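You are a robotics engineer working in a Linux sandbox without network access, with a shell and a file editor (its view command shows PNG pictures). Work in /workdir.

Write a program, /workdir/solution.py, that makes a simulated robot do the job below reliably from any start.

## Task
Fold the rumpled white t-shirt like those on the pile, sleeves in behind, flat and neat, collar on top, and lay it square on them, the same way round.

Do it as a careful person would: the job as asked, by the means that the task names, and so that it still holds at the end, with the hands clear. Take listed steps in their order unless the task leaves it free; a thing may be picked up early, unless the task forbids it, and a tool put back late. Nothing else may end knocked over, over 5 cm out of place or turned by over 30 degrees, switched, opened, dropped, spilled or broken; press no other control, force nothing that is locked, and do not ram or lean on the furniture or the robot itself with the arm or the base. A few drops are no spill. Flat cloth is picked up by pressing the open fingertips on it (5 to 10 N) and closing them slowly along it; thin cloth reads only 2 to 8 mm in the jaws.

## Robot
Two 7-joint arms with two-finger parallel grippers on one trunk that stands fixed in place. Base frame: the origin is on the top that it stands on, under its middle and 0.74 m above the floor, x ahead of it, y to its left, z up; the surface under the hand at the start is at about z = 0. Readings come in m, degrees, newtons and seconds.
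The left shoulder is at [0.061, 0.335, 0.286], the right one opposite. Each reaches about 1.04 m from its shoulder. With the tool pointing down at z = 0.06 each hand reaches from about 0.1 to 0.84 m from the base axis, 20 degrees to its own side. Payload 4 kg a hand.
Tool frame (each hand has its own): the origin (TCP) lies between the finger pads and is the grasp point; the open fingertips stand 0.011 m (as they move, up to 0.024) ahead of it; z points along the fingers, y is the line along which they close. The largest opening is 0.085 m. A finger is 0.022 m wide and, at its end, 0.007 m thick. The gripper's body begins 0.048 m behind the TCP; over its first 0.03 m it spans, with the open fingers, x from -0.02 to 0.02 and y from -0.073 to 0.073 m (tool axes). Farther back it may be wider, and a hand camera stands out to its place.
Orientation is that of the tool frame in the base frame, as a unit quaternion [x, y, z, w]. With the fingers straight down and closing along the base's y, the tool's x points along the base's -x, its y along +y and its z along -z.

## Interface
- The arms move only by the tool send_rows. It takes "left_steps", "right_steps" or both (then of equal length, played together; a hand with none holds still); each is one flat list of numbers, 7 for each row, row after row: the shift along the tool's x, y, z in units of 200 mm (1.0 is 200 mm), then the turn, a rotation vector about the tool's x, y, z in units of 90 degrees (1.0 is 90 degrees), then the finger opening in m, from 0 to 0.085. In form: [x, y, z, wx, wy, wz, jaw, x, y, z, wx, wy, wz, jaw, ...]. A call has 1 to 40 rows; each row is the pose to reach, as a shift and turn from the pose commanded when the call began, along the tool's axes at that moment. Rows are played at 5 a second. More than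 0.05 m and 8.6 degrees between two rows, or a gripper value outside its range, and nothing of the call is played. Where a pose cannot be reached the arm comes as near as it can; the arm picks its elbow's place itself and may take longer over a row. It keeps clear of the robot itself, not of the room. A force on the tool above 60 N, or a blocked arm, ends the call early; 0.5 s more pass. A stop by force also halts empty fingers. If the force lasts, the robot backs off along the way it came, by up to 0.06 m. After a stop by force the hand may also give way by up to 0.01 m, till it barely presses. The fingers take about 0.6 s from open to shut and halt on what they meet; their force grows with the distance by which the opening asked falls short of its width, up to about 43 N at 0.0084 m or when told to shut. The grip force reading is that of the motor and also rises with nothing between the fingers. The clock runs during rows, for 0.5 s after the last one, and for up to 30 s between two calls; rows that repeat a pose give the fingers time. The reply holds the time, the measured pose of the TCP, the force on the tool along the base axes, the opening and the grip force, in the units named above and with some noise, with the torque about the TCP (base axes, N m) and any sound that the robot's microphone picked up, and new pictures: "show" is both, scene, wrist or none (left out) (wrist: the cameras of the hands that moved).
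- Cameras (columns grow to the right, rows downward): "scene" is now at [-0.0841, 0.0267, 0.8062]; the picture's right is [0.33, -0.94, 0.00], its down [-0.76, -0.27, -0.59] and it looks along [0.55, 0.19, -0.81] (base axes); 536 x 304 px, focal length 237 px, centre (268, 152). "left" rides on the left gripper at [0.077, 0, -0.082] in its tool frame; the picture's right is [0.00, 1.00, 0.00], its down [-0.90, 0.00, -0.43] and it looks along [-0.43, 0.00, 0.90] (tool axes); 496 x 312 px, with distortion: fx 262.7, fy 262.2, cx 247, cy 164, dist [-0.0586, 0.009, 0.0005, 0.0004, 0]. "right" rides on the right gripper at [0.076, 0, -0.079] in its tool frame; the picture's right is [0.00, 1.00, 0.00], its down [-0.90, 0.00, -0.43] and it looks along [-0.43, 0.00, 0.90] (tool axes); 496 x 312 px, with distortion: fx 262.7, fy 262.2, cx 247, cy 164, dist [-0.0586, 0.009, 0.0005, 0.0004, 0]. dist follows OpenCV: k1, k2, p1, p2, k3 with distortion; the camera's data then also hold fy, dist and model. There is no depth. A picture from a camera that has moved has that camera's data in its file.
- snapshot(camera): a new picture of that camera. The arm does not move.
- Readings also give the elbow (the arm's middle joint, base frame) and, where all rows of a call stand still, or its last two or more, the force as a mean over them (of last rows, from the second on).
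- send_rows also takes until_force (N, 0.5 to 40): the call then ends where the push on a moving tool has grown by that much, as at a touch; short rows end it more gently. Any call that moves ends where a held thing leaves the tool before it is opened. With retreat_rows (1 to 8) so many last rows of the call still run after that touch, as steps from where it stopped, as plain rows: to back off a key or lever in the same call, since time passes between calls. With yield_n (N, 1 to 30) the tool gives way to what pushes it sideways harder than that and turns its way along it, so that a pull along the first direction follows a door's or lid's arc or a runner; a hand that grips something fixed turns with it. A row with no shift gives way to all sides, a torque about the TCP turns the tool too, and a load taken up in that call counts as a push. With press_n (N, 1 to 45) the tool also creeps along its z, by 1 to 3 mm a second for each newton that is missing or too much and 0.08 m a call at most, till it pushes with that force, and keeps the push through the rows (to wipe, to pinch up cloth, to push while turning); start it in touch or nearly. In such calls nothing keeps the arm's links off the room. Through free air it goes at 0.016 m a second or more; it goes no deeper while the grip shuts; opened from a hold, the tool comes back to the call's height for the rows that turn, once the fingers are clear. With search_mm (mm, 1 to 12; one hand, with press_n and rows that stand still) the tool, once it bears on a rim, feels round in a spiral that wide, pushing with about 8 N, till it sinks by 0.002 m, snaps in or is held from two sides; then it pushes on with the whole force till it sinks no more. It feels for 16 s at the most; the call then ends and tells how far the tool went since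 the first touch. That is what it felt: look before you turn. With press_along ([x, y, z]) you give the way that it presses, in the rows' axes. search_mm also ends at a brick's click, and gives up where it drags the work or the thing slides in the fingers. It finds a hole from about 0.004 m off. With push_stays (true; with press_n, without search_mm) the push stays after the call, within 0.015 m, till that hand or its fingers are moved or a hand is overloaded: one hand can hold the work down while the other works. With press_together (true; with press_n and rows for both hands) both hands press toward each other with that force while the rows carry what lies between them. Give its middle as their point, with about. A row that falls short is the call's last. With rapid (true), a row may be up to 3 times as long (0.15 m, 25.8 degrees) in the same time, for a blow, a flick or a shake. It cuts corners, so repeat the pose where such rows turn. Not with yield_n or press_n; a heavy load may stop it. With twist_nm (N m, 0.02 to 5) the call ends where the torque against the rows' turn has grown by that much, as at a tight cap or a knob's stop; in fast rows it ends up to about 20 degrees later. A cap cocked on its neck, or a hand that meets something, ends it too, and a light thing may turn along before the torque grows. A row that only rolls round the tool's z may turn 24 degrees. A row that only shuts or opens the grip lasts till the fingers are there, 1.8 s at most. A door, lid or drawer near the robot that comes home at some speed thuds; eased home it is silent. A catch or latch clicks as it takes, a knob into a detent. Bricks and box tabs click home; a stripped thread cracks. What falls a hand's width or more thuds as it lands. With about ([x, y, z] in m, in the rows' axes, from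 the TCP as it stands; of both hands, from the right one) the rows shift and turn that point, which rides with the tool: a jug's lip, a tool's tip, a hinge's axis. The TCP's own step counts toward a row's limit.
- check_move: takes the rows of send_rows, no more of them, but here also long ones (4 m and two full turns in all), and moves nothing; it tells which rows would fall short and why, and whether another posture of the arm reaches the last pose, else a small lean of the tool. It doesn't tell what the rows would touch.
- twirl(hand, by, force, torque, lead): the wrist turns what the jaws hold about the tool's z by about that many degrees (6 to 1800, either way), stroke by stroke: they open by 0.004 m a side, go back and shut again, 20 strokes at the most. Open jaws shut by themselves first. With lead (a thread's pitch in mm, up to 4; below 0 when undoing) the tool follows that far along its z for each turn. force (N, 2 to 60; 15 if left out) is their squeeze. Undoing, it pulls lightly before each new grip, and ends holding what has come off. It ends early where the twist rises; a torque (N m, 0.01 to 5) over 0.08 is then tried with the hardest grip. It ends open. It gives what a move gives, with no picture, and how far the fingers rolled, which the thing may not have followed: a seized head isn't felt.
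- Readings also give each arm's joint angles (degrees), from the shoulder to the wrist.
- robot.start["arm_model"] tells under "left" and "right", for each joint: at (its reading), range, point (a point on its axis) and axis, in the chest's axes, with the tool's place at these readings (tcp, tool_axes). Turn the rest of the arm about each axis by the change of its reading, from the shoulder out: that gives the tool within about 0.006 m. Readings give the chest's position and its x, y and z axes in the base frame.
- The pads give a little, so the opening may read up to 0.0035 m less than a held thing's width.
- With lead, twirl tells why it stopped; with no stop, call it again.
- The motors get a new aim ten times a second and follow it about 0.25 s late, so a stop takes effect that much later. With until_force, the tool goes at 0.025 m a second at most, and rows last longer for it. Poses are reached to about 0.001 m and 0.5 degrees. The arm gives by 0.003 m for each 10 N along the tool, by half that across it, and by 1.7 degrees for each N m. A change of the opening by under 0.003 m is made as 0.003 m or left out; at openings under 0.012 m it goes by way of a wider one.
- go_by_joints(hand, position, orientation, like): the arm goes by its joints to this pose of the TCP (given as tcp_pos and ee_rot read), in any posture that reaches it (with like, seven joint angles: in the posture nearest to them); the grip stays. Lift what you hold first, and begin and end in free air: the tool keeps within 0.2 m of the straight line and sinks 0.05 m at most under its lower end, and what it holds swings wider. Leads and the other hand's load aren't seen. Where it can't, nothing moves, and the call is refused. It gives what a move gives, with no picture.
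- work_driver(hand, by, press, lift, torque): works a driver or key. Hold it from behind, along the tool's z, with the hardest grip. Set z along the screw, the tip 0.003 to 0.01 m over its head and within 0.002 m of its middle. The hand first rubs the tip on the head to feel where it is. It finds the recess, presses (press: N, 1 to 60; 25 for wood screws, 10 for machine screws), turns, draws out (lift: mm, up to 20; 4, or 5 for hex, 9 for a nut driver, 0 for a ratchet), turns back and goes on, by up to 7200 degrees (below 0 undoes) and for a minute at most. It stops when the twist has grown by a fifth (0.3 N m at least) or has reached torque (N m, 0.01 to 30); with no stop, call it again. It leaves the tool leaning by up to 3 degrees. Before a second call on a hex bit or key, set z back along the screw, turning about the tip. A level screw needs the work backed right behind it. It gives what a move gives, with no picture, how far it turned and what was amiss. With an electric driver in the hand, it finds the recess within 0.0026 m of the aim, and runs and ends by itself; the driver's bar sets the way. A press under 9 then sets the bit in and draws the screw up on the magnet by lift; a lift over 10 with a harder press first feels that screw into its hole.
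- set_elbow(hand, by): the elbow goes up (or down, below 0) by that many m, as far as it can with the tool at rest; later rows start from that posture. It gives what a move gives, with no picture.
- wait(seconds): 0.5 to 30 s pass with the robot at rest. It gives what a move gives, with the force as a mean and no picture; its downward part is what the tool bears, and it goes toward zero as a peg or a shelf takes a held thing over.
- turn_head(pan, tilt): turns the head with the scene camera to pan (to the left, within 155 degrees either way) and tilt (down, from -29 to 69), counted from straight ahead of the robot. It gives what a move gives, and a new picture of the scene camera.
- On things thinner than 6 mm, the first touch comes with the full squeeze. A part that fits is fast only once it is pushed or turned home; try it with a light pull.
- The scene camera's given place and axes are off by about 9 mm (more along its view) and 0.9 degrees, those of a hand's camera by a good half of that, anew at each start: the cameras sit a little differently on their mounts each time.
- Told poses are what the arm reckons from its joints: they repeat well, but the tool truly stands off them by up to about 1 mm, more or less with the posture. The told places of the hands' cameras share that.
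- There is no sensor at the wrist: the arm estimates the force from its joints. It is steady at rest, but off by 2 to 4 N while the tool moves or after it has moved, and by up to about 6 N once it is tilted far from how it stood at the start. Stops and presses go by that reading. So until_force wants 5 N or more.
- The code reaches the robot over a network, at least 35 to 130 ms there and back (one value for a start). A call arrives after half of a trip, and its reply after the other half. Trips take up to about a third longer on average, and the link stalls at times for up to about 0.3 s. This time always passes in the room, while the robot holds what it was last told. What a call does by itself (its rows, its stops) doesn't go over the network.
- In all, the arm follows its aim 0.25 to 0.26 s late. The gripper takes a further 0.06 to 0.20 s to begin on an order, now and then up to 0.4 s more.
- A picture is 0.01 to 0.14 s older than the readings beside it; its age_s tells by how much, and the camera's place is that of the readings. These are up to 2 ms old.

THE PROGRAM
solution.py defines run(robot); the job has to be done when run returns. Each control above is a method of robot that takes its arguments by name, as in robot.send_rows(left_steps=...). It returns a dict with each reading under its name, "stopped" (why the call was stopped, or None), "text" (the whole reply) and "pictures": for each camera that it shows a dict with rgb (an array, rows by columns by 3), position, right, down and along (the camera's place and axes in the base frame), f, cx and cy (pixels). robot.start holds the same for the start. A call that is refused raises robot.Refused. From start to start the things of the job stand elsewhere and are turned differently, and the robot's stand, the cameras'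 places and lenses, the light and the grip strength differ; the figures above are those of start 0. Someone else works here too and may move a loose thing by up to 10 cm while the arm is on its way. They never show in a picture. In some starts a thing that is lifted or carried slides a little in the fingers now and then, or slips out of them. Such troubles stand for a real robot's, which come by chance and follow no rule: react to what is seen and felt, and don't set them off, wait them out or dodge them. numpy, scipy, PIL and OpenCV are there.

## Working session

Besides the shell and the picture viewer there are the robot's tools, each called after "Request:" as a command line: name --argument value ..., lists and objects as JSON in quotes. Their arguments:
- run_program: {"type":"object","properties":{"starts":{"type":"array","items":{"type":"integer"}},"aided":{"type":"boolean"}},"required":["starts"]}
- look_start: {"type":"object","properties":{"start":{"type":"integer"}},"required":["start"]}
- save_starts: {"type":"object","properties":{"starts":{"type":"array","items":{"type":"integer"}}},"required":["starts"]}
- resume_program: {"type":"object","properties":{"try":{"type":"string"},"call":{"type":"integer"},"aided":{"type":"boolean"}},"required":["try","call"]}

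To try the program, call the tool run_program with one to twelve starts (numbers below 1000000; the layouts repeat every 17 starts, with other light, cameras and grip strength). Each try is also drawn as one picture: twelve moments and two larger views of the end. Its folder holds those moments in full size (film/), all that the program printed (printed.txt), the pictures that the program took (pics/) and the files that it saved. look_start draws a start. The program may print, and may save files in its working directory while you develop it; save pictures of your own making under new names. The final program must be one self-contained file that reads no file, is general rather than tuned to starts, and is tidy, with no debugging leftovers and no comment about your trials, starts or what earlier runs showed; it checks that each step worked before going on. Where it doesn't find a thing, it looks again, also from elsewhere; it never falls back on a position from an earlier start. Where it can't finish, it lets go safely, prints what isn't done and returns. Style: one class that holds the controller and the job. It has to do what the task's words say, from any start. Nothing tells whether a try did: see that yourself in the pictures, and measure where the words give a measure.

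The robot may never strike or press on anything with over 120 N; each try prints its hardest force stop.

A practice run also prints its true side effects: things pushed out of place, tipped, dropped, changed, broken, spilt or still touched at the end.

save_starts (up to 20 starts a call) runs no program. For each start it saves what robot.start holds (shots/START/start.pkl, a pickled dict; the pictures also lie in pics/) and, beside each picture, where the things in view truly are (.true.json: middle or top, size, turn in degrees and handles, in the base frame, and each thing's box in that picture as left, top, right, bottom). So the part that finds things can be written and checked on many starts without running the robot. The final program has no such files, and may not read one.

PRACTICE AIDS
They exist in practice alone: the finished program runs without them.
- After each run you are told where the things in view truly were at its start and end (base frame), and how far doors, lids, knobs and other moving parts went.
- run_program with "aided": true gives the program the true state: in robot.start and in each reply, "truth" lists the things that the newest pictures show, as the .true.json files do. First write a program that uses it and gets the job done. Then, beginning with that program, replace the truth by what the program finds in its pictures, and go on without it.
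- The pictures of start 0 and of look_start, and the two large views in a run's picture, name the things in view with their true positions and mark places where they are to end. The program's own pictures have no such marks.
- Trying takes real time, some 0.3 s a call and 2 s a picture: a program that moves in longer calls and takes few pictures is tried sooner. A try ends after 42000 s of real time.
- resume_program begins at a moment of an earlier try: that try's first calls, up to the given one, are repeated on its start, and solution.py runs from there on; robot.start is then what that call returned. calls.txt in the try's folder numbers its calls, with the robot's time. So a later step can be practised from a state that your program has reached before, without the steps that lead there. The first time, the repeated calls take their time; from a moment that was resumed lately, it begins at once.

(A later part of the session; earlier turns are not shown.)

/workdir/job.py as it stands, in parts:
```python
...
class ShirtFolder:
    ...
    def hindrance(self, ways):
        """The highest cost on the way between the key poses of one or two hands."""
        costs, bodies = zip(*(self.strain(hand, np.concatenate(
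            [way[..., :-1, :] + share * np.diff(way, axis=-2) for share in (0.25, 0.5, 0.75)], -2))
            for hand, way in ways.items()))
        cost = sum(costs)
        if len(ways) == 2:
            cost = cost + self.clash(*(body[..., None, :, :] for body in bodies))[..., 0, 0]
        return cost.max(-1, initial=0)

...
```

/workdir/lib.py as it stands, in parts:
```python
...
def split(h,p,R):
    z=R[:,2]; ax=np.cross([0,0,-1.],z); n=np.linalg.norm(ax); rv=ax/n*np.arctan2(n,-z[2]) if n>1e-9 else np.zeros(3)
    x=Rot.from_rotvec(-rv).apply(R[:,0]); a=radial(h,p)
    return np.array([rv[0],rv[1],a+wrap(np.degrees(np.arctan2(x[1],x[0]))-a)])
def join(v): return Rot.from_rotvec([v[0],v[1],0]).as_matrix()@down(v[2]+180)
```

```bash
cd /workdir && sed -n 820,1200p job.py
```

```text
            except Mishap:
                self.robot.send_rows(**{hand + "_steps": [0, 0, 0, 0, 0, 0, 0.05]})
                self.now, self.jaw[hand] = self.robot.wait(seconds=0.5), 0.05

    @staticmethod
    def laying(held, inward, middle, end, way, turn, drop):
        """Ways on which two hands lift cloth that then hangs by drop, turn it and draw it down flat along way."""
        centre, high = held.mean(), FINGER + drop + 0.025
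        lifted, start = np.full(len(end), (centre + 2 * middle) / 3), end - way * (drop + 0.06)
        centres = np.stack([np.full(len(end), centre), lifted, (lifted + start) / 2, start, end - 0.05 * way, end], 1)
        turns = np.exp(1j * np.angle(turn)[:, None] * np.array([0, 0.3, 0.65, 1, 1, 1]))[:, None]
        return (centres[:, None] + (held - centre)[:, None] * turns,
                np.array([FINGER, high, high, high, 0.06, FINGER + 0.008]), inward[:, None] * turns)

    # ------------------------------------------------------------ spreading out

    def plan_drag(self, holder):
        """Where one hand hangs the shirt and draws it out, so that the other can take its far end."""
        picker = OTHER[holder]
        strip = (np.linspace(-0.05, 0.4, 10)[:, None] + 1j * np.array([-0.08, 0, 0.08])).ravel()
        origin, way, cost = self.placements(np.append(strip, 0.47), np.array([0, 0.47]), 4)
        line = way[:, None, None]
        path = origin[:, None, None] + line * np.array([-0.06, 0.2, 0.47]), np.array([0.56, 0.33, 0.1]), line
        drag_cost, drags = self.plan(*path, [holder])
        ends = np.array([[0.47, 0.47, 0.47], [0.0, 0.09, 0.03]])
        cost = cost + drag_cost + self.plan(origin[:, None, None] + line * ends,
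                                            np.array([[0.1, 0.1, 0.36], [FINGER, FINGER, 0.36]]), line, [holder, picker])[0]
        eyes = self.eye_pose(picker, origin + 0.05 * way, 0.44)
        eye_cost, eye_bodies = self.strain(picker, eyes)
        cost += eye_cost + self.clash(eye_bodies[:, None], self.strain(holder, drags[:, 0, -1:])[1])[:, 0, 0]
        cost += np.abs(origin - self.last_seen) + over(0, -dot(way, unit(BASE[holder] - BASE[picker])), 0.5)
        best = cost.argmin()
        return SimpleNamespace(cost=cost[best], path=(path[0][[best]], path[1], way[best]), poses=drags[best, 0],
                               eye=eyes[best], tip=origin[best])

    def spreading_places(self):
        """Places where a shirt held by two far ends can be laid so that its other corners come within reach."""
        points = (np.linspace(-0.32, 0.02, 7)[:, None] + 1j * np.linspace(-0.2, 0.2, 9)).ravel()
        origin, way, cost = self.placements(points, np.array([0.21j, -0.21j, -0.28 + 0.14j, -0.28 - 0.14j]), 3, 0.02)
        for pair, inward in (([-0.27 + 0.135j, -0.27 - 0.135j], 1), ([-0.11 + 0.17j, -0.26 - 0.03j], 0.8 - 0.6j),
                             ([-0.11 - 0.17j, -0.26 + 0.03j], 0.8 + 0.6j)):
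            at = origin[:, None, None] + way[:, None, None] * np.array(pair)[:, None]
            cost = cost + 0.5 * self.plan_either(at, FINGER, inward * way[:, None, None])[0]
        best = np.argsort(cost)[:70]
        return origin[best], way[best], cost[best]

    def take_up(self, view, drags):
        """Pinches the shirt at the part of its outline that looks most like a loose end; returns the hand."""
        edge, inward, merit = self.grips_on_outline(view)
        held = edge + BITE * inward
        options = []
        for hand in HANDS:
            cost, poses = self.plan(held[:, None, None], FINGER, inward[:, None, None], [hand])
            cost += drags[hand].cost - 6 * merit + over(0.03, self.room(edge), 0.01) + self.random.normal(0, self.doubt, len(cost))
            best = cost.argmin()
            options.append((cost[best], hand, poses[best, 0, 0], inward[best]))
        _, hand, grip, inward = min(options, key=lambda option: option[0])
        self.travel({OTHER[hand]: self.parking(OTHER[hand], np.array([grip, *drags[hand].poses]), drags[hand].tip)[0]})
        self.pinch({hand: grip}, {hand: inward})
        return hand

    def far_end(self, picker, drag):
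        """The end of the drawn-out shirt that is farthest from the holding hand, and the way into it."""
        grip = place(drag.poses[-1])
        view = self.top_view(picker, grid(drag.tip, 0.35))
        masks = self.blobs(view, 0.003)
        if not masks:
            raise Mishap("the shirt's far end is not in sight")
        view = self.outlined(view, masks[0])
        self.last_seen = (drag.tip + grip) / 2
        tip = view.ring[np.abs(view.ring - grip).argmax()]
        inward = unit(view.cells[view.mask & (np.abs(view.cells - tip) < 0.05)].mean() - tip)
        return tip + 0.004 * inward, inward

    def open_up(self, view):
        """Hangs the shirt, takes its lowest end too and lays it out between the hands."""
        drags = {hand: self.plan_drag(hand) for hand in HANDS}
        origin, way, place_cost = self.spreading_places()
        holder = self.take_up(view, drags)
        self.doubt += 0.7
        middle = view.centre
        for attempt in range(3):
            picker, drag = OTHER[holder], drags[holder]
            start = self.pose_of(holder)
            drag.poses = self.plan(*drag.path, [holder], {holder: start[3]})[1][0, 0]
            parked = self.parking(picker, drag.poses[:2], drag.tip)[0]
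            rising = changed(start + 0.4 * (drag.poses[0] - start), z=0.33)
            rising = changed(rising, (middle + place(rising)) / 2 - place(rising))
            drawn = [rising, drag.poses[0], drag.poses[0], *drag.poses[1:]]
            options = [{holder: np.array(drawn + drawn[-1:] * late),
                        picker: np.array([parked] * 4 + [parked + share * (drag.eye - parked) for share in shares])}
                       for late, shares in ((0, [1]), (1, [0.5, 1]), (1, [0, 1]))]
            self.move(min(options, key=lambda ways: max(1.5, self.hindrance(ways))), "wrist")
            if not self.holds(holder):
                raise Mishap("the shirt slipped out")
            tip, inward = self.far_end(picker, drag)
            here = self.pose_of(holder)
            held, inwards = np.array([place(here), tip + BITE * inward]), np.array([1j * np.exp(1j * here[3]), inward])
            line = unit(held[0] - held[1])
            turn = 1j * way / line * np.sign(dot(1j * way, line) + 1e-6)
            at, z, across = self.laying(held, inwards, held.mean(), origin, way, turn, 0.3)
            cost, poses = self.plan(at, np.array([[here[2], *z[1:]], z]), across, [holder, picker], {holder: here[3]})
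            best = np.argmin(cost + place_cost + np.abs(origin - 0.3 * way - held.mean()))
            if abs(held[0] - held[1]) > 0.34 or attempt == 2:
                if np.abs(poses[best, 0, 0, 3:6] - here[3:6]).max() > 0.25:
                    self.move({holder: poses[best, 0, :1]})
                self.pinch({picker: poses[best, 1, 0]}, {picker: inward}, verify=False)
                self.last_seen = origin[best] - 0.14 * way[best]
                return self.carry({holder: poses[best, 0, 1:], picker: poses[best, 1, 1:]})
            self.move({holder: [changed(here, jaw=0.05), changed(here, z=0.25, jaw=0.05)]})
            grip = self.plan(held[1:, None, None], FINGER, inward, [picker])[1][0, 0, 0]
            self.travel({holder: self.parking(holder, np.array([grip, *drags[picker].poses]), drags[picker].tip)[0]})
            self.pinch({picker: grip}, {picker: inward}, verify=False)
            holder, middle = picker, held.mean()

    def folding_cost(self, origin, way):
        """How hard it is to fold a shirt that lies face down at each of the given places."""
        origin, way, line = origin[:, None, None], way[:, None, None], self.pile.width / 2
        steps = [self.side_fold(np.array([0.035 + HALF_WIDTH * 1j * side, 0.305 + 0.24j * side]), side, line)
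                 for side in (1, -1)] + [self.half_fold(np.array([1j, -1j]) * (line - 0.022), LENGTH)]
        costs = [self.plan_either(origin + way * at[:, [0, 2, -1]], z[..., [0, 2, -1]], way * across)[0]
                 for at, z, across in steps]
        sense = 1 if self.CARRY_HEM else -1
        return sum(costs) + self.plan_stacking((origin + way * (0.21 + 0.108 * sense)).ravel(), sense * way.ravel(), 0.22)[0]

    def shirt_points(self):
        points = grid(MIDDLE, 0.3, 0.05).ravel()
        return np.concatenate([points[self.pattern_distance(points) < 0], PATTERN, np.linspace(-0.14j, 0.14j, 6) - 0.015])

    def lay_face_down(self, view, pairs):
        """Lifts the shirt by a pair of corners and lays it face down where it can be folded."""
        if self.folding_places is None:
            handled = np.array([0.03 + 0.12j, 0.03 - 0.12j, 0.3 + 0.2j, 0.3 - 0.2j, 0.38])
            origin, way, cost = self.placements(self.shirt_points(), handled, 8, 0.025)
            self.folding_places = origin, way, cost + self.folding_cost(origin, way)
        origin, way, place_cost = self.folding_places
        options = []
        for pair in pairs:
            spot, sense = HOLDS[pair.name]
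            grip = spot.real + sense * BITE
            line = unit(pair.held[0] - pair.held[1])
            front = 1j * line * np.sign(dot(pair.front, 1j * line))
            cost, poses, swap = self.plan_either(*self.laying(
                pair.held, np.full(2, pair.inward), view.centre, origin + way * grip, -sense * way,
                -sense * way / front, grip if sense < 0 else LENGTH - grip))
            cost += place_cost + 2 * (pair.name == "hem") + np.abs(origin + MIDDLE * way - view.centre)
            best = cost.argmin()
            options.append((cost[best], poses[best], pair.inward, best))
        cost, poses, inward, best = min(options, key=lambda option: option[0])
        self.pinch(dict(zip(HANDS, poses[:, 0])), dict.fromkeys(HANDS, inward))
        self.last_seen = origin[best] + MIDDLE * way[best]
        self.carry(dict(zip(HANDS, poses[:, 1:])))

    def faults_of_flat(self, view, shirt):
        """What keeps a shirt from being folded as it lies: grave faults and slight ones."""
        local = (view.cells - shirt.origin) / shirt.way
        inside = (view.seen | (self.room(view.cells) < -0.005)) & (np.abs(local - MIDDLE) < 0.3)
        inside[inside] = self.pattern_distance(local[inside]) < -0.006

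        def covered(part):
            return view.mask[inside & part].mean() if (inside & part).any() else 1.0

        body = np.abs(local.imag) < HALF_WIDTH
        grave = (covered(body) < 0.94 or shirt.match < 0.8 or covered(body & (local.real > 0.36)) < 0.7
                 or (view.ink & grown(view.mask, -4)).sum() * CELL ** 2 > 1.2e-4)
        slight = (min(covered(side * local.imag > 0.175) for side in (1, -1)) < 0.3
                  or min(covered((side * local.imag > 0.11) & (local.real < 0.06)) for side in (1, -1)) < 0.6)
        if not grave:
            cost = self.folding_cost(np.array([shirt.origin]), np.array([shirt.way]))[0]
            slight = slight or cost > FEASIBLE + (self.folding_places[2].min() if self.folding_places else 0)
        return grave, slight

    def spread_out(self):
        """Works on the shirt till it lies flat on its face; returns the view and the shirt's place."""
        slight_faults = 0
        for _ in range(12):
            view = self.look()
            shirt = self.flat_fit(view)
            grave, slight = self.faults_of_flat(view, shirt)
            slight_faults += slight and not grave
            if not grave and (not slight or slight_faults > 2):
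                return view, shirt
            fit = self.recognise(view)
            pairs = self.pairs_to_hold(view, fit) if fit.match > 0.8 and view.mask.sum() * CELL ** 2 > 0.06 else []
            try:
                if pairs:
                    self.lay_face_down(view, pairs)
                else:
                    self.open_up(view)
            except Mishap as mishap:
                print("trying again:", mishap)
                self.let_go()
        raise Stuck("the shirt could not be spread out flat")

    # ----------------------------------------------------------------- folding

    BY_JOINTS = False
    SIDE_BITE, SWEEP, CARRY_HEM, PACKET_BITE = 0.028, 0.03, True, 0.028

    def side_fold(self, edges, side, line):
        """Ways on the shirt that turn points of one side over the line at that distance from its middle."""
        radius = np.maximum(side * edges.imag - self.SIDE_BITE - line, 0.01)[:, None]
        angles = np.radians([0, 45, 90, 135, 180])
        across = line + radius * np.cos(angles) + 0.006 * angles / np.pi
        z = FINGER + (0.75 * radius + 0.008) * np.sin(angles) + 0.012 * angles / np.pi
        return edges.real[:, None] + 1j * side * across, z, -1j * side

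    def half_fold(self, edges, other_end):
        """Ways on the shirt that take one end over to the other."""
        sense = 1 if self.CARRY_HEM else -1
        held = edges + sense * BITE
        goal = other_end - (0.015 if self.CARRY_HEM else 0.025) - sense * BITE
        angles = np.radians([0, 45, 90, 135, 180])
        radius = (goal - held.real)[:, None] / 2
        z = FINGER + 0.75 * np.abs(radius) * np.sin(angles) + 0.018 * angles / np.pi
        return held[:, None] + radius * (1 - np.cos(angles)), z, sense

    def fold(self, shirt, at, z, inward, bite, gap=0.0005):
        """Pinches the shirt at the ways' beginnings, with as many hands, and follows them."""
        at, inward = (shirt.origin + shirt.way * at)[None], shirt.way * inward
        if len(z) == 2:
            hands, poses = HANDS, self.plan_either(at, z, inward)[1]
        else:
            plans = {hand: self.plan(at, z, inward, [hand]) for hand in HANDS}
            hand = min(HANDS, key=lambda h: plans[h][0][0])
            hands, poses = [hand], plans[hand][1]
            self.travel({OTHER[hand]: self.parking(OTHER[hand], poses[0, 0], at.mean())[0]})
        self.pinch(dict(zip(hands, poses[0, :, 0])), dict.fromkeys(hands, inward), bite, gap)
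        self.carry(dict(zip(hands, poses[0, :, 1:])), dict.fromkeys(hands, self.SWEEP * inward))

    def sticking_out(self, view, shirt, side, line):
        """The points of the hem and of the sleeve that lie well beyond a fold line."""
        local = (view.cells[view.mask] - shirt.origin) / shirt.way
        edges = []
        for part in (local[np.abs(local.real - local.real[np.abs(local.imag) < line].min() - 0.035) < 0.012],
                     local[local.real > 0.2]):
            outmost = np.percentile(side * part.imag, 99.8 if len(part) > 3000 else 99) if len(part) else 0
            if outmost > line + 0.016:
                edges.append(part.real[side * part.imag > outmost - 0.02].mean() + 1j * side * outmost)
        return np.array(edges)

    def refit(self, view, shirt, sides, line):
        """The shirt's place and its fold line, once the given sides are folded in."""
        def distance(at, half):
            return np.max([self.pattern_distance(at)] + [side * at.imag - half for side in sides], axis=0)
        return self.fitted(view, distance, [shirt.origin.real, shirt.origin.imag, np.angle(shirt.way), line])

    def fold_sides(self, view, shirt):
        half = self.pile.width / 2
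        line, done = half, []
        for side in (1, -1):
            done.append(side)
            for attempt in range(3):
                edges = self.sticking_out(view, shirt, side, line)
                if not len(edges):
                    break
                if attempt == 2:
                    raise Mishap("a side does not stay folded")
                self.fold(shirt, *self.side_fold(edges, side, line - 0.005 * attempt), self.SIDE_BITE)
                view = self.look()
                shirt = self.refit(view, shirt, done, line)
            line = np.clip(2 * half - shirt.rest[0], half - 0.008, half + 0.008)
        if shirt.match < 0.85:
            raise Mishap("the shirt lost its shape")
        return view, shirt

    def fold_in_half(self, view, shirt):
        """Folds the strip in half; returns the view and the packet, whose way points to its open end."""
        sense = 1 if self.CARRY_HEM else -1
        spots = (0 if self.CARRY_HEM else LENGTH - 0.01) + np.array([1j, -1j]) * (shirt.rest[0] - 0.022)
        edges = [self.edge_near(view, shirt.origin + shirt.way * spot, sense * shirt.way) for spot in spots]
        if None in edges:
            raise Mishap("the end of the shirt is not where it should be")
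        ends = np.percentile(((view.cells[view.mask] - shirt.origin) / shirt.way).real, [0.5, 99.8])
        self.fold(shirt, *self.half_fold((np.array(edges) - shirt.origin) / shirt.way, ends[int(self.CARRY_HEM)]), BITE, 0.0015)
        self.last_seen = shirt.origin + shirt.way * (MIDDLE + sense * 0.1)
        return sense * shirt.way

    def packet(self, way):
        """Looks at the folded shirt; the way of its box points to its open end."""
        view = self.look(0.42)
        box = self.box_round(view, view.mask)
        quarter = np.round(np.angle(way / box.way) / (np.pi / 2))
        if quarter % 2:
            box.length, box.width = box.width, box.length
        box.way *= 1j ** quarter
        if box.fill < 0.8 or abs(box.length - self.pile.length) > 0.05 or abs(box.width - self.pile.width) > 0.04:
            raise Mishap("the folded shirt is out of shape")
        return box

    def plan_stacking(self, centre, way, length):
        """Cost, hand and poses to lift packets by the middle of their fold and draw them down onto the pile."""
        pile, bite = self.pile, self.PACKET_BITE
        held, end = centre - way * (length / 2 - bite), pile.centre - pile.way * (length / 2 - bite / 2)
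        drop = length - bite / 2
        high = pile.top + FINGER + drop + 0.025
        lifted, start = held + way * drop * 0.6, end + pile.way * (drop + 0.05)
        at = np.stack(np.broadcast_arrays(held, lifted, (lifted + start) / 2, start, end + 0.04 * pile.way, end), 1)
        z = np.array([FINGER, high, high, high, pile.top + 0.065, pile.top + FINGER + 0.008])
        short = np.angle(pile.way / way * (-1 if self.CARRY_HEM else 1))
        hands, costs, poses = [], [], []
        for hand in (h for h in HANDS if abs(pile.centre - BASE[h]) < min(abs(pile.centre - b) for b in BASE.values()) + 0.4):
            for turn in (short, short - 2 * np.pi * np.sign(short)):
                across = way[:, None] * np.exp(1j * turn[:, None] * np.array([0, 0.25, 0.62, 1, 1, 1]))
                cost, found = self.plan(at[:, None], z, across[:, None], [hand])
                hands.append(hand)
                costs.append(cost + 0.2 * np.abs(turn))
                poses.append(found[:, 0])
        best = np.argmin(costs, axis=0)
        return np.min(costs, axis=0), np.array(hands)[best], np.array(poses)[best, np.arange(len(best))]

    def stack(self, box):
        _, (hand,), (poses,) = self.plan_stacking(np.array([box.centre]), np.array([box.way]), box.length)
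        hand = str(hand)
        self.travel({OTHER[hand]: self.parking(OTHER[hand], poses, box.centre)[0]})
        self.pinch({hand: poses[0]}, {hand: box.way}, self.PACKET_BITE, 0.004, self.PACKET_BITE + 0.008)
        self.carry({hand: poses[1:]})

    def inspect(self):
        hand = self.watch(self.pile.centre, 0.42)
        view = self.top_view(hand, grid(self.pile.centre, 0.3), self.pile.top + 0.008, with_pile=False)
        mask = self.blobs(view)[0]
        local = (view.cells[mask] - self.pile.centre) / self.pile.way
        return [np.percentile(part, [0.3, 99.7]) for part in (local.real, local.imag)]

    def run(self):
        self.random, self.doubt = np.random.default_rng(0), 0.0
        try:
            self.find_table()
            self.find_pile()
            for _ in range(3):
                try:
                    way = self.fold_in_half(*self.fold_sides(*self.spread_out()))
                    self.packet(way)
                    self.find_pile()
                    self.stack(self.packet(way))
                    self.inspect()
                    return
                except Mishap as mishap:
                    print("starting over:", mishap)
                    self.let_go()
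            raise Stuck("the shirt could not be folded neatly")
        except (Stuck, Mishap) as problem:
            self.let_go()
            print("not done:", problem)


def run(robot):
    ShirtFolder(robot).run()
```

```bash
cd /workdir && cat dev.py && cat tools/mock.py
```

```text
import sys,os,time,pickle,inspect,traceback
from job import *
import job
def draw(j,view,fit=None,dist=None,pts=(),half=0.33,txt='',centre=None):
    im=(view.rgb*(0.35+0.65*view.seen[...,None])).astype('u1')
    if fit is not None:
        loc=(view.cells-fit.origin)/fit.way
        d=dist(loc,*fit.rest); im[np.abs(d)<0.0013]=(255,0,0)
    for h in pts: im[np.abs(view.cells-h)<0.005]=(0,0,255)
    c=((view.centre if centre is None else centre)-view.cells[0,0])/CELL; n=int(half/CELL)
    im=cv2.getRectSubPix(im,(2*n,2*n),(float(round(c.imag)),float(round(c.real))))[::-1,::-1].copy()
    cv2.putText(im,txt,(2,12),0,0.4,(255,255,0),1); return im
def c2(z): return f'({z.real:.3f},{z.imag:.3f})'
def deg(w): return int(round(np.degrees(np.angle(w))))
class Logged:
    def __init__(s,r,dev): s.r,s.dev,s.start,s.Refused,s.n=r,dev,r.start,r.Refused,0
    def __getattr__(s,name):
        def f(**k):
            t=time.time(); s.n+=1
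            try: n=getattr(s.r,name)(**k)
            except s.Refused as e: print('  REFUSED',name,e); raise
            if name=='check_move': return n
            who=[x.function for x in inspect.stack()[1:8] if x.filename.endswith('job.py')][:4]
            rows=max([len(v)//7 for a,v in k.items() if a.endswith('_steps')]+[0])
            l=f"[{s.n}] t={n['time_s']:.1f} real={time.time()-t:.0f} {name if name!='send_rows' else rows} {'<'.join(who)}"+(f" STOP={n['stopped']}" if n['stopped'] else '')
            for h in HANDS:
                if h+'_steps' in k or k.get('hand')==h:
                    l+=f"\n     {h[0]} {np.round(n[h+'_tcp_pos'],3).tolist()} F{n[h+'_contact_force']} w{n[h+'_grip_width']} g{n[h+'_grip_force']} q{np.round(n[h+'_joint angles']).astype(int).tolist()}"
                    e=np.array(n[h+'_elbow']); m=s.dev.strain(h,ShirtFolder.pose_of(SimpleNamespace(now=n,jaw=s.dev.jaw),h))[1][2]
                    l+=f" de{np.linalg.norm(e-m):.2f} wall{min([d-dot(place(e),nn) for nn,d,w in s.dev.edges if w]+[9]):.2f}"
            for x in n['text'].split('\n'):
                if 'reach' in x or 'sound' in x.lower() or 'left the' in x: l+='\n   !! '+x
            print(l); s.last=n
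            if s.dev.budget and n['time_s']>s.dev.budget or time.time()-s.dev.t0>s.dev.real_budget: raise TimeoutError
            return n
        return f
class Dev(ShirtFolder):
    dry=False; mock=False; fake=None; budget=None; real_budget=1e9; shape='D'; face=1; pic=0; save=True
    def __init__(s,robot):
        s.t0=time.time(); super().__init__(Logged(robot,s)); s.costs=[]
    def keep(s,tag,im):
        s.pic+=1
        if s.save: cv2.imwrite(f'v{s.pic:02d}_{tag}.png',im[...,::-1])
    def truth(s):
        for t in s.now.get('truth') or []:
            if 'white' in t['name']: print('   TRUE',{k:v for k,v in t.items() if k not in('name','box')})
    def find_table(s):
        super().find_table(); print('edges',[(deg(n),round(float(d),3),bool(w)) for n,d,w in s.edges])
    def measure_pile(s,c,known):
        b=super().measure_pile(c,known)
        print('pile',b and f'{c2(b.centre)} {deg(b.way)} {b.length:.3f}x{b.width:.3f} top {b.top:.3f} fill {b.fill:.2f}',[(t['centre'],t['yaw']) for t in s.now.get('truth') or [] if 'yaw' in t])
        print('edges',[(deg(n),round(float(d),3),bool(w)) for n,d,w in s.edges])
        return b
    def look(s,*a):
        v=super().look(*a); print('LOOK',c2(v.centre),f'area {v.mask.sum()*CELL**2:.3f} cut {len(v.cut)}'); s.truth(); s.view=v
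        if s.save and not s.dry: pickle.dump((v.cells[0,0],v.rgb.astype('u1'),np.packbits(v.mask),np.packbits(v.seen),np.packbits(v.ink),np.packbits(v.free)),open(f'look{s.robot.n:03d}.pkl','wb'))
        return v
    def faults_of_flat(s,v,sh):
        r=super().faults_of_flat(v,sh); t=f'flat m{sh.match:.2f} e{sh.miss*1e3:.1f} grave {r[0]} slight {r[1]}'; print(t,c2(sh.origin),deg(sh.way))
        if not r[0]: s.keep('flat',draw(s,v,sh,s.pattern_distance,txt=t))
        return r
    def recognise(s,v):
        s.fit=f=super().recognise(v); print(f'crease m{f.match:.2f} e{f.miss*1e3:.1f}',np.round(f.rest,2)); return f
    def lay_face_down(s,v,pairs):
        f=s.fit; t=' '.join(p.name+('-up' if dot(p.front,p.inward)>0 else '-down') for p in pairs); print('pairs',t)
        s.keep('pair',draw(s,v,f,lambda at,a,d:s.creased_distance(at,np.exp(1j*a),d),[h for p in pairs for h in p.held],txt=f'm{f.match:.2f} '+t))
        s.pairs=pairs; super().lay_face_down(v,pairs); print('   best folding place cost',s.folding_places[2].min().round(2))
    def take_up(s,v,drags):
        print('drags',{h:(round(d.cost,1),c2(d.tip),deg(d.path[2])) for h,d in drags.items()})
        try: return super().take_up(v,drags)
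        finally: s.keep('heap',draw(s,v,pts=[place(s.pose_of(h)) for h in HANDS],txt=f'm{s.fit.match:.2f}'))
    def far_end(s,picker,drag):
        if s.dry:
            g=place(drag.poses[-1]); w=drag.path[2]; s.fake=lambda at:((lambda l:(l.real>0)&(l.real<0.45)&(np.abs(l.imag)<np.minimum(l.real*0.9+0.01,0.07)))((at-(g-0.45*w))/w),at.real>9)
        tip,i=super().far_end(picker,drag); print('tip',c2(tip),deg(i),'span',round(abs(tip-place(drag.poses[-1])),3)); s.truth()
        s.keep('tip',draw(s,s.top_view(picker,grid(drag.tip,0.35)),pts=[tip,tip+BITE*i],centre=drag.tip)); return tip,i
    def refit(s,v,sh,sides,line):
        f=super().refit(v,sh,sides,line); t=f'sides {sides} aim {line:.3f} got {f.rest[0]:.3f} m{f.match:.2f} moved {abs(f.origin-sh.origin):.3f} {deg(f.way/sh.way)}'; print(t)
        s.keep('side',draw(s,v,f,lambda at,h:np.max([s.pattern_distance(at)]+[x*at.imag-h for x in sides],axis=0),txt=t)); return f
    def box_round(s,v,m):
        b=super().box_round(v,m)
        if inspect.stack()[1].function in('packet','measure_pile'):
            t=f'{b.length:.3f}x{b.width:.3f} fill {b.fill:.2f}'; print('box',t,c2(b.centre),deg(b.way))
            s.keep(inspect.stack()[1].function,draw(s,v,SimpleNamespace(origin=0,way=1,rest=[]),lambda at:box_distance(at,b),txt=t,centre=b.centre))
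        return b
    def inspect(s):
        r=super().inspect(); print('INSPECT',np.round(r,3).tolist(),s.pile.length/2,s.pile.width/2); s.truth(); return r
    def top_view(s,cam,cells,*a,**k):
        v=super().top_view(cam,cells,*a,**k)
        if s.dry and s.fake and cam!='scene' and inspect.stack()[1].function not in('find_pile','measure_pile','inspect'):
            v.cloth,v.ink=s.fake(cells); v.rgb[v.cloth]=220
        return v
    def holds(s,h):
        return (s.jaw[h]==0) if s.dry else super().holds(h)
    def still_there(s,*a):
        r=super().still_there(*a)
        if not r: print('   not there!')
        return r or s.dry
    def audit(s,ways):
        rows=s.rows_through(ways); out=[]
        full={h:rows[h] if h in rows else np.tile(s.pose_of(h),(len(next(iter(rows.values()))),1)) for h in HANDS}
        (a,A),(b,B)=(s.strain(h,full[h]) for h in HANDS); c=s.clash(A[:,None],B[:,None])[:,0,0]
        if max(a.max(),b.max(),c.max())>1.5:
            who=[x.function for x in inspect.stack()[2:8] if x.filename.endswith('job.py')][:3]
            print(f'   audit {who}: left {a.max():.1f}@{a.argmax()} right {b.max():.1f}@{b.argmax()} clash {c.max():.1f}@{c.argmax()} of {len(a)}')
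        s.costs.append(max(a.max(),b.max(),c.max()))
    def move(s,ways,show=None):
        s.audit(ways)
        if s.dry and not s.mock:
            if min(p[2] for w in ways.values() for p in w)<0.09:
                rows=s.rows_through(ways); n=len(next(iter(rows.values()))); idx=np.unique(np.linspace(0,n-1,min(n,20)).round().astype(int))
                try:
                    t=s.robot.check_move(**s.steps_for({h:r[idx] for h,r in rows.items()}))['text']
                    if 'every row' not in t: print('   CHECK',[x.function for x in inspect.stack()[1:4]],t[:400].replace('\n',' | '))
                except s.robot.Refused: pass
            ways={h:[changed(p,z=max(p[2],0.105)) for p in w] for h,w in ways.items()}
        super().move(ways,show)
    def carry(s,ways,sweep=None):
        who=inspect.stack()[1].function
        print('CARRY',who,{h:[c2(place(w[-1])),deg(np.exp(1j*w[-1][3])),int(np.degrees(abs(place(w[-1][4:]))))] for h,w in ways.items()})
        first={h:place(s.pose_of(h)) for h in ways}
        super().carry(ways,sweep)
        if not s.dry: return
        ends=np.array([place(w[-1]) for w in ways.values()]); go=unit(np.mean([place(w[-1])-place(w[-2]) for w in ways.values()]))
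        ink=lambda l:(np.abs(l-0.27)<0.05)
        if who=='open_up':
            A,B=(0.29+0.22j,0.02-0.135j) if s.shape=='D' else (0.30+0.21j,0.30-0.21j)
            n=1j*unit(A-B); n=n if (n.real<0)==(s.shape=='D') else -n; off=dot(A-MIDDLE,n)+0.01
            w=go/n; o=ends.mean()-w*(A+B)/2
            s.fake=lambda at:(s.creased_distance((at-o)/w,n,off)<0,ink((at-o)/w-(0.03 if s.shape=='D' else -0.04))&(s.face>0))
        elif who=='lay_face_down':
            w=go if any(p.name=='shoulders' for p in s.pairs) else -go; o=s.last_seen-MIDDLE*w; s.lim={1:1,-1:1}; s.span=[-1,1]; s.o,s.w=o,w
            s.fake=lambda at:((lambda l:(s.pattern_distance(l)<0)&(l.imag<s.lim[1])&(-l.imag<s.lim[-1])&(l.real>s.span[0])&(l.real<s.span[1]))((at-o)/w),at.real>9)
        elif who=='fold':
            d=go/s.w
            if abs(d.imag)>0.7: s.lim[-int(np.sign(d.imag))]=0.095
            else: s.span=[0.205,1] if d.real>0 else [-1,0.215]
def main(robot,**kw):
    sys.stdout=open('log.txt','w',buffering=1); print(kw)
    d=Dev(robot); d.__dict__.update(kw)
    try: d.run(); print('END')
    except TimeoutError: print('BUDGET')
    except Exception: print(traceback.format_exc())
    return d
import sys,pickle,time,json,io,contextlib; sys.path[:0]=['/workdir','/workdir/tools']
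from dev import *
class Refused(Exception): pass
class Mock:
    Refused=Refused
    def __init__(s,k):
        s.start=pickle.load(open(f'shots/{k}/start.pkl','rb')); s.s=dict(s.start); s.active=0
    def reply(s,show=()):
        d=dict(s.s); d['pictures']={}
        for h in show:
            R=Rotation.from_quat(d[h+'_ee_rot']); p=dict(s.start['pictures'][h])
            p.update(rgb=np.zeros((312,496,3),'u1')+np.array([200,166,125],'u1'),position=d[h+'_tcp_pos']+R.apply([0.077,0,-0.082]),right=R.apply([0,1,0]),down=R.apply([-0.902,0,-0.4315]),along=R.apply([-0.4315,0,0.902])); d['pictures'][h]=p
        return d
    def send_rows(s,show=None,**k):
        hs=[]
        for h in HANDS:
            if h+'_steps' not in k: continue
            r=np.array(k[h+'_steps']).reshape(-1,7); hs.append(h); assert 1<=len(r)<=40
            R=Rotation.from_quat(s.s[h+'_ee_rot']); P=np.vstack([np.zeros(3),r[:,:3]*0.2]); Q=Rotation.from_rotvec(np.vstack([np.zeros(3),r[:,3:6]*np.pi/2]))
            assert np.linalg.norm(np.diff(P,axis=0),axis=1).max()<0.05 and np.degrees((Q[:-1].inv()*Q[1:]).magnitude()).max()<8.6,'row too long'
            assert r[:,6].min()>=0 and r[:,6].max()<=0.085
            rel=SENSE[h]*np.radians(s.s[h+'_joint angles'][6]); p0=np.array(s.s[h+'_tcp_pos'])
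            for a,q in zip(P[1:],Q[1:]):
                p=p0+R.apply(a); x=(R*q).apply([1,0,0]); rel+=np.angle(place(x)/(place(p)-BASE[h])/np.exp(1j*rel))
            s.s[h+'_tcp_pos']=p; s.s[h+'_ee_rot']=(R*q).as_quat(); s.s[h+'_grip_width']=r[-1,6]; s.s[h+'_grip_force']=30; s.s[h+'_joint angles']=[0]*6+[SENSE[h]*np.degrees(rel)]
            s.s[h+'_elbow']=s.dev.strain(h,s.dev.pose_of.__func__(SimpleNamespace(now=s.s,jaw=s.dev.jaw),h))[1][2]
        s.s['time_s']+=len(r)*0.2+0.6
        if min(s.s[h+'_grip_width'] for h in HANDS)==0 or any(np.array(v)[6::7].min()==0 for v in k.values()): s.active+=len(r)*0.2+0.6
        return s.reply(hs if show else ())
class M(Dev):
    dry=mock=True; save=False
    def find_table(s): pass
    def find_pile(s): pass
    def inspect(s): pass
def setup(k,**kw):
    r=Mock(k); d=M(r); r.dev=d; d.__dict__.update(kw); L=pickle.load(open('tools/layouts.pkl','rb'))[k]
    d.edges=list(L['edges']); d.pile=SimpleNamespace(**L['pile']); c=L['heap']; d.last_seen=c
    d.fake=lambda at:((np.abs((at-c).real)<0.09)&(np.abs((at-c).imag)<0.1),at.real>9); return r,d
def plot(d,k,shapes):
    cells=grid(0.35,0.75,0.005); im=np.zeros(cells.shape+(3,),'u1')+60; im[d.room(cells)>0]=(200,166,125)
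    for f,col in shapes:
        m=f(cells)[0]; im[m&~grown(m,-1)]=col
    im=im[::-1,::-1].copy(); cv2.putText(im,k,(2,12),0,0.45,(255,255,0),1); return im
if __name__=='__main__':
    T=[]; ks=[int(x) for x in sys.argv[1].split(',')]
    for k in ks:
        for shape,face in eval(sys.argv[2]):
            r,d=setup(k,shape=shape,face=face); shapes=[]; orig=d.look
            def look(*a):
                f=d.fake; m=f(grid(0.35,0.75,0.005)); shapes.append((lambda c,m=m:m,[(0,0,0),(0,0,255),(255,0,0),(0,120,0),(0,120,0),(0,120,0)][min(len(shapes),5)])); return orig(*a)
            d.look=look; t=time.time(); b=io.StringIO()
            with contextlib.redirect_stdout(b):
                try: d.run()
                except Exception: print('TRACE',traceback.format_exc())
            open(f'view/mock{k}{shape}{face}.txt','w').write(b.getvalue())
            print(f'== {k} {shape} {face} cpu {time.time()-t:.0f} sim {r.s["time_s"]:.0f} active {r.active:.0f} carries {b.getvalue().count("CARRY")} max {max(d.costs):.1f}')
            for l in b.getvalue().split('\n'):
                if any(x in l for x in ('again','over:','not done','best fold')) or ('audit' in l and max(float(x.split('@')[0].split()[-1]) for x in __import__('re').findall(r' [\d.]+@',l))>4): print('  ',l)
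            if 'TRACE' in b.getvalue(): print(b.getvalue().split('TRACE')[1])
            T.append(plot(d,f'{k} {shape} {face}',shapes[:3]+shapes[-1:]))
    while len(T)%6: T.append(T[0]*0)
    cv2.imwrite('view/s.png',np.vstack([np.hstack(T[i:i+6]) for i in range(0,len(T),6)])[...,::-1])
```

```bash
cd /workdir && python - <<'E'
s=open('job.py').read()
s=s.replace('''        """The highest cost on the way between the key poses of one or two hands."""
''','''        """The highest cost on the way between the key poses of one or two hands."""
        if any(way.shape[-2] < 2 for way in ways.values()):
            return 0.0
''')
s=s.replace("return cost.max(-1, initial=0)","return cost.max(-1)")
open('job.py','w').write(s)
s=open('tools/mock.py').read()
s=s.replace("if 'TRACE' in b.getvalue(): print(b.getvalue().split('TRACE')[1])","if 'TRACE' in b.getvalue(): print('\\n'.join(b.getvalue().split('TRACE')[1].split('\\n')[-9:])); sys.exit()")
open('tools/mock.py','w').write(s)
E
python tools/mock.py 0,7,4,10,16,8 "[('D',1),('Y',-1)]" 2>&1 | cut -c1-200 | head -70
```

```text
== 0 D 1 cpu 5 sim 112 active 65 carries 6 max 3.7
      best folding place cost 1.39
== 0 Y -1 cpu 5 sim 124 active 65 carries 6 max 1.7
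      best folding place cost 1.39
== 7 D 1 cpu 4 sim 119 active 71 carries 6 max 3.5
      best folding place cost 2.27
== 7 Y -1 cpu 6 sim 144 active 82 carries 7 max 3.5
      best folding place cost 2.27
      best folding place cost 2.27
== 4 D 1 cpu 4 sim 122 active 65 carries 6 max 5.0
      best folding place cost 8.45
      audit ['pinch', 'fold', 'fold_sides']: left 5.0@3 right 0.3@8 clash 0.0@0 of 11
== 4 Y -1 cpu 5 sim 116 active 65 carries 6 max 5.0
      best folding place cost 8.45
      audit ['pinch', 'fold', 'fold_sides']: left 5.0@3 right 0.3@8 clash 0.0@0 of 11
== 10 D 1 cpu 6 sim 118 active 64 carries 6 max 4.4
      audit ['carry', 'open_up', 'spread_out']: left 0.0@0 right 2.6@16 clash 4.4@34 of 35
      best folding place cost 8.46
== 10 Y -1 cpu 6 sim 119 active 64 carries 6 max 4.4
      audit ['carry', 'open_up', 'spread_out']: left 0.0@0 right 2.6@16 clash 4.4@34 of 35
      best folding place cost 8.46
== 16 D 1 cpu 6 sim 118 active 65 carries 6 max 17.5
      best folding place cost 9.14
      audit ['travel', 'pinch', 'fold']: left 0.0@0 right 0.0@0 clash 7.5@17 of 24
      audit ['carry', 'fold', 'fold_in_half']: left 5.2@19 right 0.0@0 clash 4.0@11 of 21
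      audit ['travel', 'watch', 'look']: left 1.0@0 right 0.0@0 clash 17.5@13 of 24
== 16 Y -1 cpu 6 sim 116 active 65 carries 6 max 5.0
      best folding place cost 9.14
      audit ['pinch', 'fold', 'fold_sides']: left 5.0@3 right 0.3@8 clash 0.0@0 of 11
== 8 D 1 cpu 6 sim 110 active 65 carries 6 max 5.1
      best folding place cost 2.94
      audit ['carry', 'fold', 'fold_in_half']: left 5.1@21 right 3.5@21 clash 2.0@12 of 24
== 8 Y -1 cpu 6 sim 112 active 63 carries 6 max 4.0
      best folding place cost 2.94
```

Request:
run_program --starts '[0,1,2,3,4,5,7,8,10,12,16,9]' --aided true

```text
start 0: the program ran to its end; ended at 162 s after 64 calls; force stops 0; side effects: none; picture: runs/010_start0/film.png
truly, at the start (base frame, m): white printed t-shirt middle [0.438, 0.297, 0.024], its own corners (two of the hem, then the upper outer ends) [[0.456, 0.322, 0.001], [0.431, 0.317, 0.001], [0.415, 0.248, 0.001], [0.399, 0.37, 0.007]], the middle of its top edge [0.477, 0.251, 0.01], 23% lying open; folded t-shirt middle [0.504, 0.668, 0.031], turned -133.0 degrees; folded t-shirt middle [0.514, 0.664, 0.01], turned -136.0 degrees
truly, at the end (base frame, m): white printed t-shirt middle [0.438, 0.297, 0.024], its own corners (two of the hem, then the upper outer ends) [[0.456, 0.322, 0.001], [0.431, 0.317, 0.001], [0.415, 0.248, 0.001], [0.399, 0.37, 0.007]], the middle of its top edge [0.477, 0.251, 0.01], 23% lying open; folded t-shirt middle [0.504, 0.668, 0.031], turned -133.0 degrees; folded t-shirt middle [0.514, 0.664, 0.01], turned -136.0 degrees

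start 1: the program ran to its end; ended at 164 s after 64 calls; force stops 0; side effects: none; picture: runs/010_start1/film.png
truly, at the start (base frame, m): white printed t-shirt middle [0.186, 0.13, 0.024], its own corners (two of the hem, then the upper outer ends) [[0.21, 0.149, 0.001], [0.185, 0.151, 0.001], [0.151, 0.089, 0.001], [0.167, 0.21, 0.007]], the middle of its top edge [0.211, 0.075, 0.01], 23% lying open; folded t-shirt middle [0.323, 0.424, 0.031], turned -129.0 degrees; folded t-shirt middle [0.337, 0.421, 0.01], turned -132.0 degrees
truly, at the end (base frame, m): white printed t-shirt middle [0.186, 0.13, 0.024], its own corners (two of the hem, then the upper outer ends) [[0.21, 0.149, 0.001], [0.185, 0.151, 0.001], [0.151, 0.089, 0.001], [0.167, 0.21, 0.007]], the middle of its top edge [0.211, 0.075, 0.01], 23% lying open; folded t-shirt middle [0.323, 0.424, 0.031], turned -129.0 degrees; folded t-shirt middle [0.337, 0.421, 0.01], turned -132.0 degrees

start 2: the program ran to its end; ended at 171 s after 66 calls; force stops 0; side effects: none; picture: runs/010_start2/film.png
truly, at the start (base frame, m): white printed t-shirt middle [0.378, 0.324, 0.024], its own corners (two of the hem, then the upper outer ends) [[0.394, 0.35, 0.001], [0.37, 0.343, 0.001], [0.361, 0.272, 0.001], [0.331, 0.391, 0.007]], the middle of its top edge [0.422, 0.282, 0.01], 23% lying open; folded t-shirt middle [0.475, 0.603, 0.031], turned -132.0 degrees; folded t-shirt middle [0.486, 0.599, 0.01], turned -135.0 degrees
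truly, at the end (base frame, m): white printed t-shirt middle [0.378, 0.324, 0.024], its own corners (two of the hem, then the upper outer ends) [[0.394, 0.35, 0.001], [0.37, 0.343, 0.001], [0.361, 0.272, 0.001], [0.331, 0.391, 0.007]], the middle of its top edge [0.422, 0.282, 0.01], 23% lying open; folded t-shirt middle [0.475, 0.603, 0.031], turned -132.0 degrees; folded t-shirt middle [0.486, 0.599, 0.01], turned -135.0 degrees

start 3: the program ran to its end; ended at 167 s after 66 calls; force stops 0; side effects: none; picture: runs/010_start3/film.png
truly, at the start (base frame, m): white printed t-shirt middle [0.239, -0.056, 0.024], its own corners (two of the hem, then the upper outer ends) [[0.227, -0.027, 0.001], [0.218, -0.051, 0.001], [0.269, -0.101, 0.001], [0.156, -0.052, 0.007]], the middle of its top edge [0.299, -0.046, 0.01], 23% lying open; folded t-shirt middle [0.247, 0.229, 0.031], turned -89.0 degrees; folded t-shirt middle [0.257, 0.233, 0.01], turned -92.0 degrees
truly, at the end (base frame, m): white printed t-shirt middle [0.239, -0.056, 0.024], its own corners (two of the hem, then the upper outer ends) [[0.227, -0.027, 0.001], [0.218, -0.051, 0.001], [0.269, -0.101, 0.001], [0.156, -0.052, 0.007]], the middle of its top edge [0.299, -0.046, 0.01], 23% lying open; folded t-shirt middle [0.247, 0.229, 0.031], turned -89.0 degrees; folded t-shirt middle [0.257, 0.233, 0.01], turned -92.0 degrees

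start 4: the program ran to its end; ended at 170 s after 65 calls; force stops 0; side effects: none; picture: runs/010_start4/film.png
truly, at the start (base frame, m): white printed t-shirt middle [0.169, -0.139, 0.024], its own corners (two of the hem, then the upper outer ends) [[0.191, -0.161, 0.001], [0.19, -0.136, 0.001], [0.123, -0.11, 0.001], [0.246, -0.11, 0.007]], the middle of its top edge [0.118, -0.171, 0.01], 23% lying open; folded t-shirt middle [0.466, -0.284, 0.031], turned 139.0 degrees; folded t-shirt middle [0.462, -0.297, 0.01], turned 137.0 degrees
truly, at the end (base frame, m): white printed t-shirt middle [0.169, -0.139, 0.024], its own corners (two of the hem, then the upper outer ends) [[0.191, -0.161, 0.001], [0.19, -0.136, 0.001], [0.123, -0.11, 0.001], [0.246, -0.11, 0.007]], the middle of its top edge [0.118, -0.171, 0.01], 23% lying open; folded t-shirt middle [0.466, -0.284, 0.031], turned 139.0 degrees; folded t-shirt middle [0.462, -0.297, 0.01], turned 137.0 degrees

start 5: the program ran to its end; ended at 249 s after 101 calls; force stops 0; side effects: none; picture: runs/010_start5/film.png
truly, at the start (base frame, m): white printed t-shirt middle [0.338, -0.287, 0.024], its own corners (two of the hem, then the upper outer ends) [[0.366, -0.3, 0.001], [0.356, -0.277, 0.001], [0.285, -0.274, 0.001], [0.401, -0.235, 0.007]], the middle of its top edge [0.3, -0.334, 0.01], 23% lying open
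truly, at the end (base frame, m): white printed t-shirt middle [0.338, -0.287, 0.024], its own corners (two of the hem, then the upper outer ends) [[0.366, -0.3, 0.001], [0.356, -0.277, 0.001], [0.285, -0.274, 0.001], [0.401, -0.235, 0.007]], the middle of its top edge [0.3, -0.334, 0.01], 23% lying open; folded t-shirt middle [0.64, -0.377, 0.01], turned 126.0 degrees

start 7: the program ran to its end; ended at 72 s after 39 calls; force stops 0; side effects: none; picture: runs/010_start7/film.png
truly, at the start (base frame, m): white printed t-shirt middle [0.337, 0.493, 0.024], its own corners (two of the hem, then the upper outer ends) [[0.355, 0.517, 0.001], [0.33, 0.513, 0.001], [0.313, 0.444, 0.001], [0.299, 0.566, 0.007]], the middle of its top edge [0.375, 0.446, 0.01], 23% lying open; folded t-shirt middle [0.466, 0.739, 0.031], turned -134.0 degrees
truly, at the end (base frame, m): white printed t-shirt middle [0.337, 0.493, 0.024], its own corners (two of the hem, then the upper outer ends) [[0.355, 0.517, 0.001], [0.33, 0.513, 0.001], [0.313, 0.444, 0.001], [0.299, 0.566, 0.007]], the middle of its top edge [0.375, 0.446, 0.01], 23% lying open

start 8: the program ran to its end; ended at 178 s after 70 calls; force stops 0; side effects: none; picture: runs/010_start8/film.png
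truly, at the start (base frame, m): white printed t-shirt middle [0.269, -0.186, 0.024], its own corners (two of the hem, then the upper outer ends) [[0.297, -0.199, 0.001], [0.287, -0.176, 0.001], [0.216, -0.174, 0.001], [0.332, -0.133, 0.007]], the middle of its top edge [0.232, -0.234, 0.01], 23% lying open; folded t-shirt middle [0.58, -0.279, 0.031], turned 131.0 degrees; folded t-shirt middle [0.572, -0.285, 0.01], turned 128.0 degrees
truly, at the end (base frame, m): white printed t-shirt middle [0.269, -0.186, 0.024], its own corners (two of the hem, then the upper outer ends) [[0.297, -0.199, 0.001], [0.287, -0.176, 0.001], [0.216, -0.174, 0.001], [0.332, -0.133, 0.007]], the middle of its top edge [0.232, -0.234, 0.01], 23% lying open; folded t-shirt middle [0.58, -0.279, 0.031], turned 131.0 degrees; folded t-shirt middle [0.572, -0.285, 0.01], turned 128.0 degrees

start 10: the program ran to its end; ended at 278 s after 112 calls; force stops 0; side effects: none; picture: runs/010_start10/film.png
truly, at the start (base frame, m): white printed t-shirt middle [0.176, -0.136, 0.024], its own corners (two of the hem, then the upper outer ends) [[0.203, -0.151, 0.001], [0.195, -0.127, 0.001], [0.125, -0.118, 0.001], [0.244, -0.089, 0.007]], the middle of its top edge [0.134, -0.179, 0.01], 23% lying open; folded t-shirt middle [0.482, -0.257, 0.031], turned 132.0 degrees; folded t-shirt middle [0.475, -0.264, 0.01], turned 129.0 degrees
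truly, at the end (base frame, m): white printed t-shirt middle [0.176, -0.136, 0.024], its own corners (two of the hem, then the upper outer ends) [[0.203, -0.151, 0.001], [0.195, -0.127, 0.001], [0.125, -0.118, 0.001], [0.244, -0.089, 0.007]], the middle of its top edge [0.134, -0.179, 0.01], 23% lying open; folded t-shirt middle [0.482, -0.257, 0.031], turned 132.0 degrees; folded t-shirt middle [0.475, -0.264, 0.01], turned 129.0 degrees

start 12: the program ran to its end; ended at 275 s after 107 calls; force stops 0; side effects: none; picture: runs/010_start12/film.png
truly, at the start (base frame, m): white printed t-shirt middle [0.334, -0.286, 0.024], its own corners (two of the hem, then the upper outer ends) [[0.357, -0.306, 0.001], [0.354, -0.281, 0.001], [0.286, -0.26, 0.001], [0.409, -0.252, 0.007]], the middle of its top edge [0.285, -0.322, 0.01], 23% lying open; folded t-shirt middle [0.647, -0.345, 0.031], turned 144.0 degrees
truly, at the end (base frame, m): white printed t-shirt middle [0.334, -0.286, 0.024], its own corners (two of the hem, then the upper outer ends) [[0.357, -0.306, 0.001], [0.354, -0.281, 0.001], [0.286, -0.26, 0.001], [0.409, -0.252, 0.007]], the middle of its top edge [0.285, -0.322, 0.01], 23% lying open

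start 16: the program ran to its end; ended at 270 s after 98 calls; force stops 0; side effects: none; picture: runs/010_start16/film.png
truly, at the start (base frame, m): white printed t-shirt middle [0.207, -0.087, 0.024], its own corners (two of the hem, then the upper outer ends) [[0.23, -0.108, 0.001], [0.228, -0.083, 0.001], [0.161, -0.059, 0.001], [0.284, -0.056, 0.007]], the middle of its top edge [0.157, -0.121, 0.01], 23% lying open; folded t-shirt middle [0.523, -0.25, 0.031], turned 144.0 degrees; folded t-shirt middle [0.523, -0.266, 0.01], turned 141.0 degrees
truly, at the end (base frame, m): white printed t-shirt middle [0.207, -0.087, 0.024], its own corners (two of the hem, then the upper outer ends) [[0.23, -0.108, 0.001], [0.228, -0.083, 0.001], [0.161, -0.059, 0.001], [0.284, -0.056, 0.007]], the middle of its top edge [0.157, -0.121, 0.01], 23% lying open

start 9: the program ran to its end; ended at 172 s after 65 calls; force stops 0; side effects: none; picture: runs/010_start9/film.png
truly, at the start (base frame, m): white printed t-shirt middle [0.447, 0.306, 0.024], its own corners (two of the hem, then the upper outer ends) [[0.46, 0.334, 0.001], [0.436, 0.324, 0.001], [0.433, 0.253, 0.001], [0.394, 0.37, 0.007]], the middle of its top edge [0.493, 0.268, 0.01], 24% lying open; folded t-shirt middle [0.589, 0.556, 0.031], turned -129.0 degrees; folded t-shirt middle [0.604, 0.553, 0.01], turned -131.0 degrees
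truly, at the end (base frame, m): white printed t-shirt middle [0.447, 0.306, 0.024], its own corners (two of the hem, then the upper outer ends) [[0.46, 0.334, 0.001], [0.436, 0.324, 0.001], [0.433, 0.253, 0.001], [0.394, 0.37, 0.007]], the middle of its top edge [0.493, 0.268, 0.01], 24% lying open; folded t-shirt middle [0.589, 0.556, 0.031], turned -129.0 degrees; folded t-shirt middle [0.604, 0.553, 0.01], turned -131.0 degrees
```

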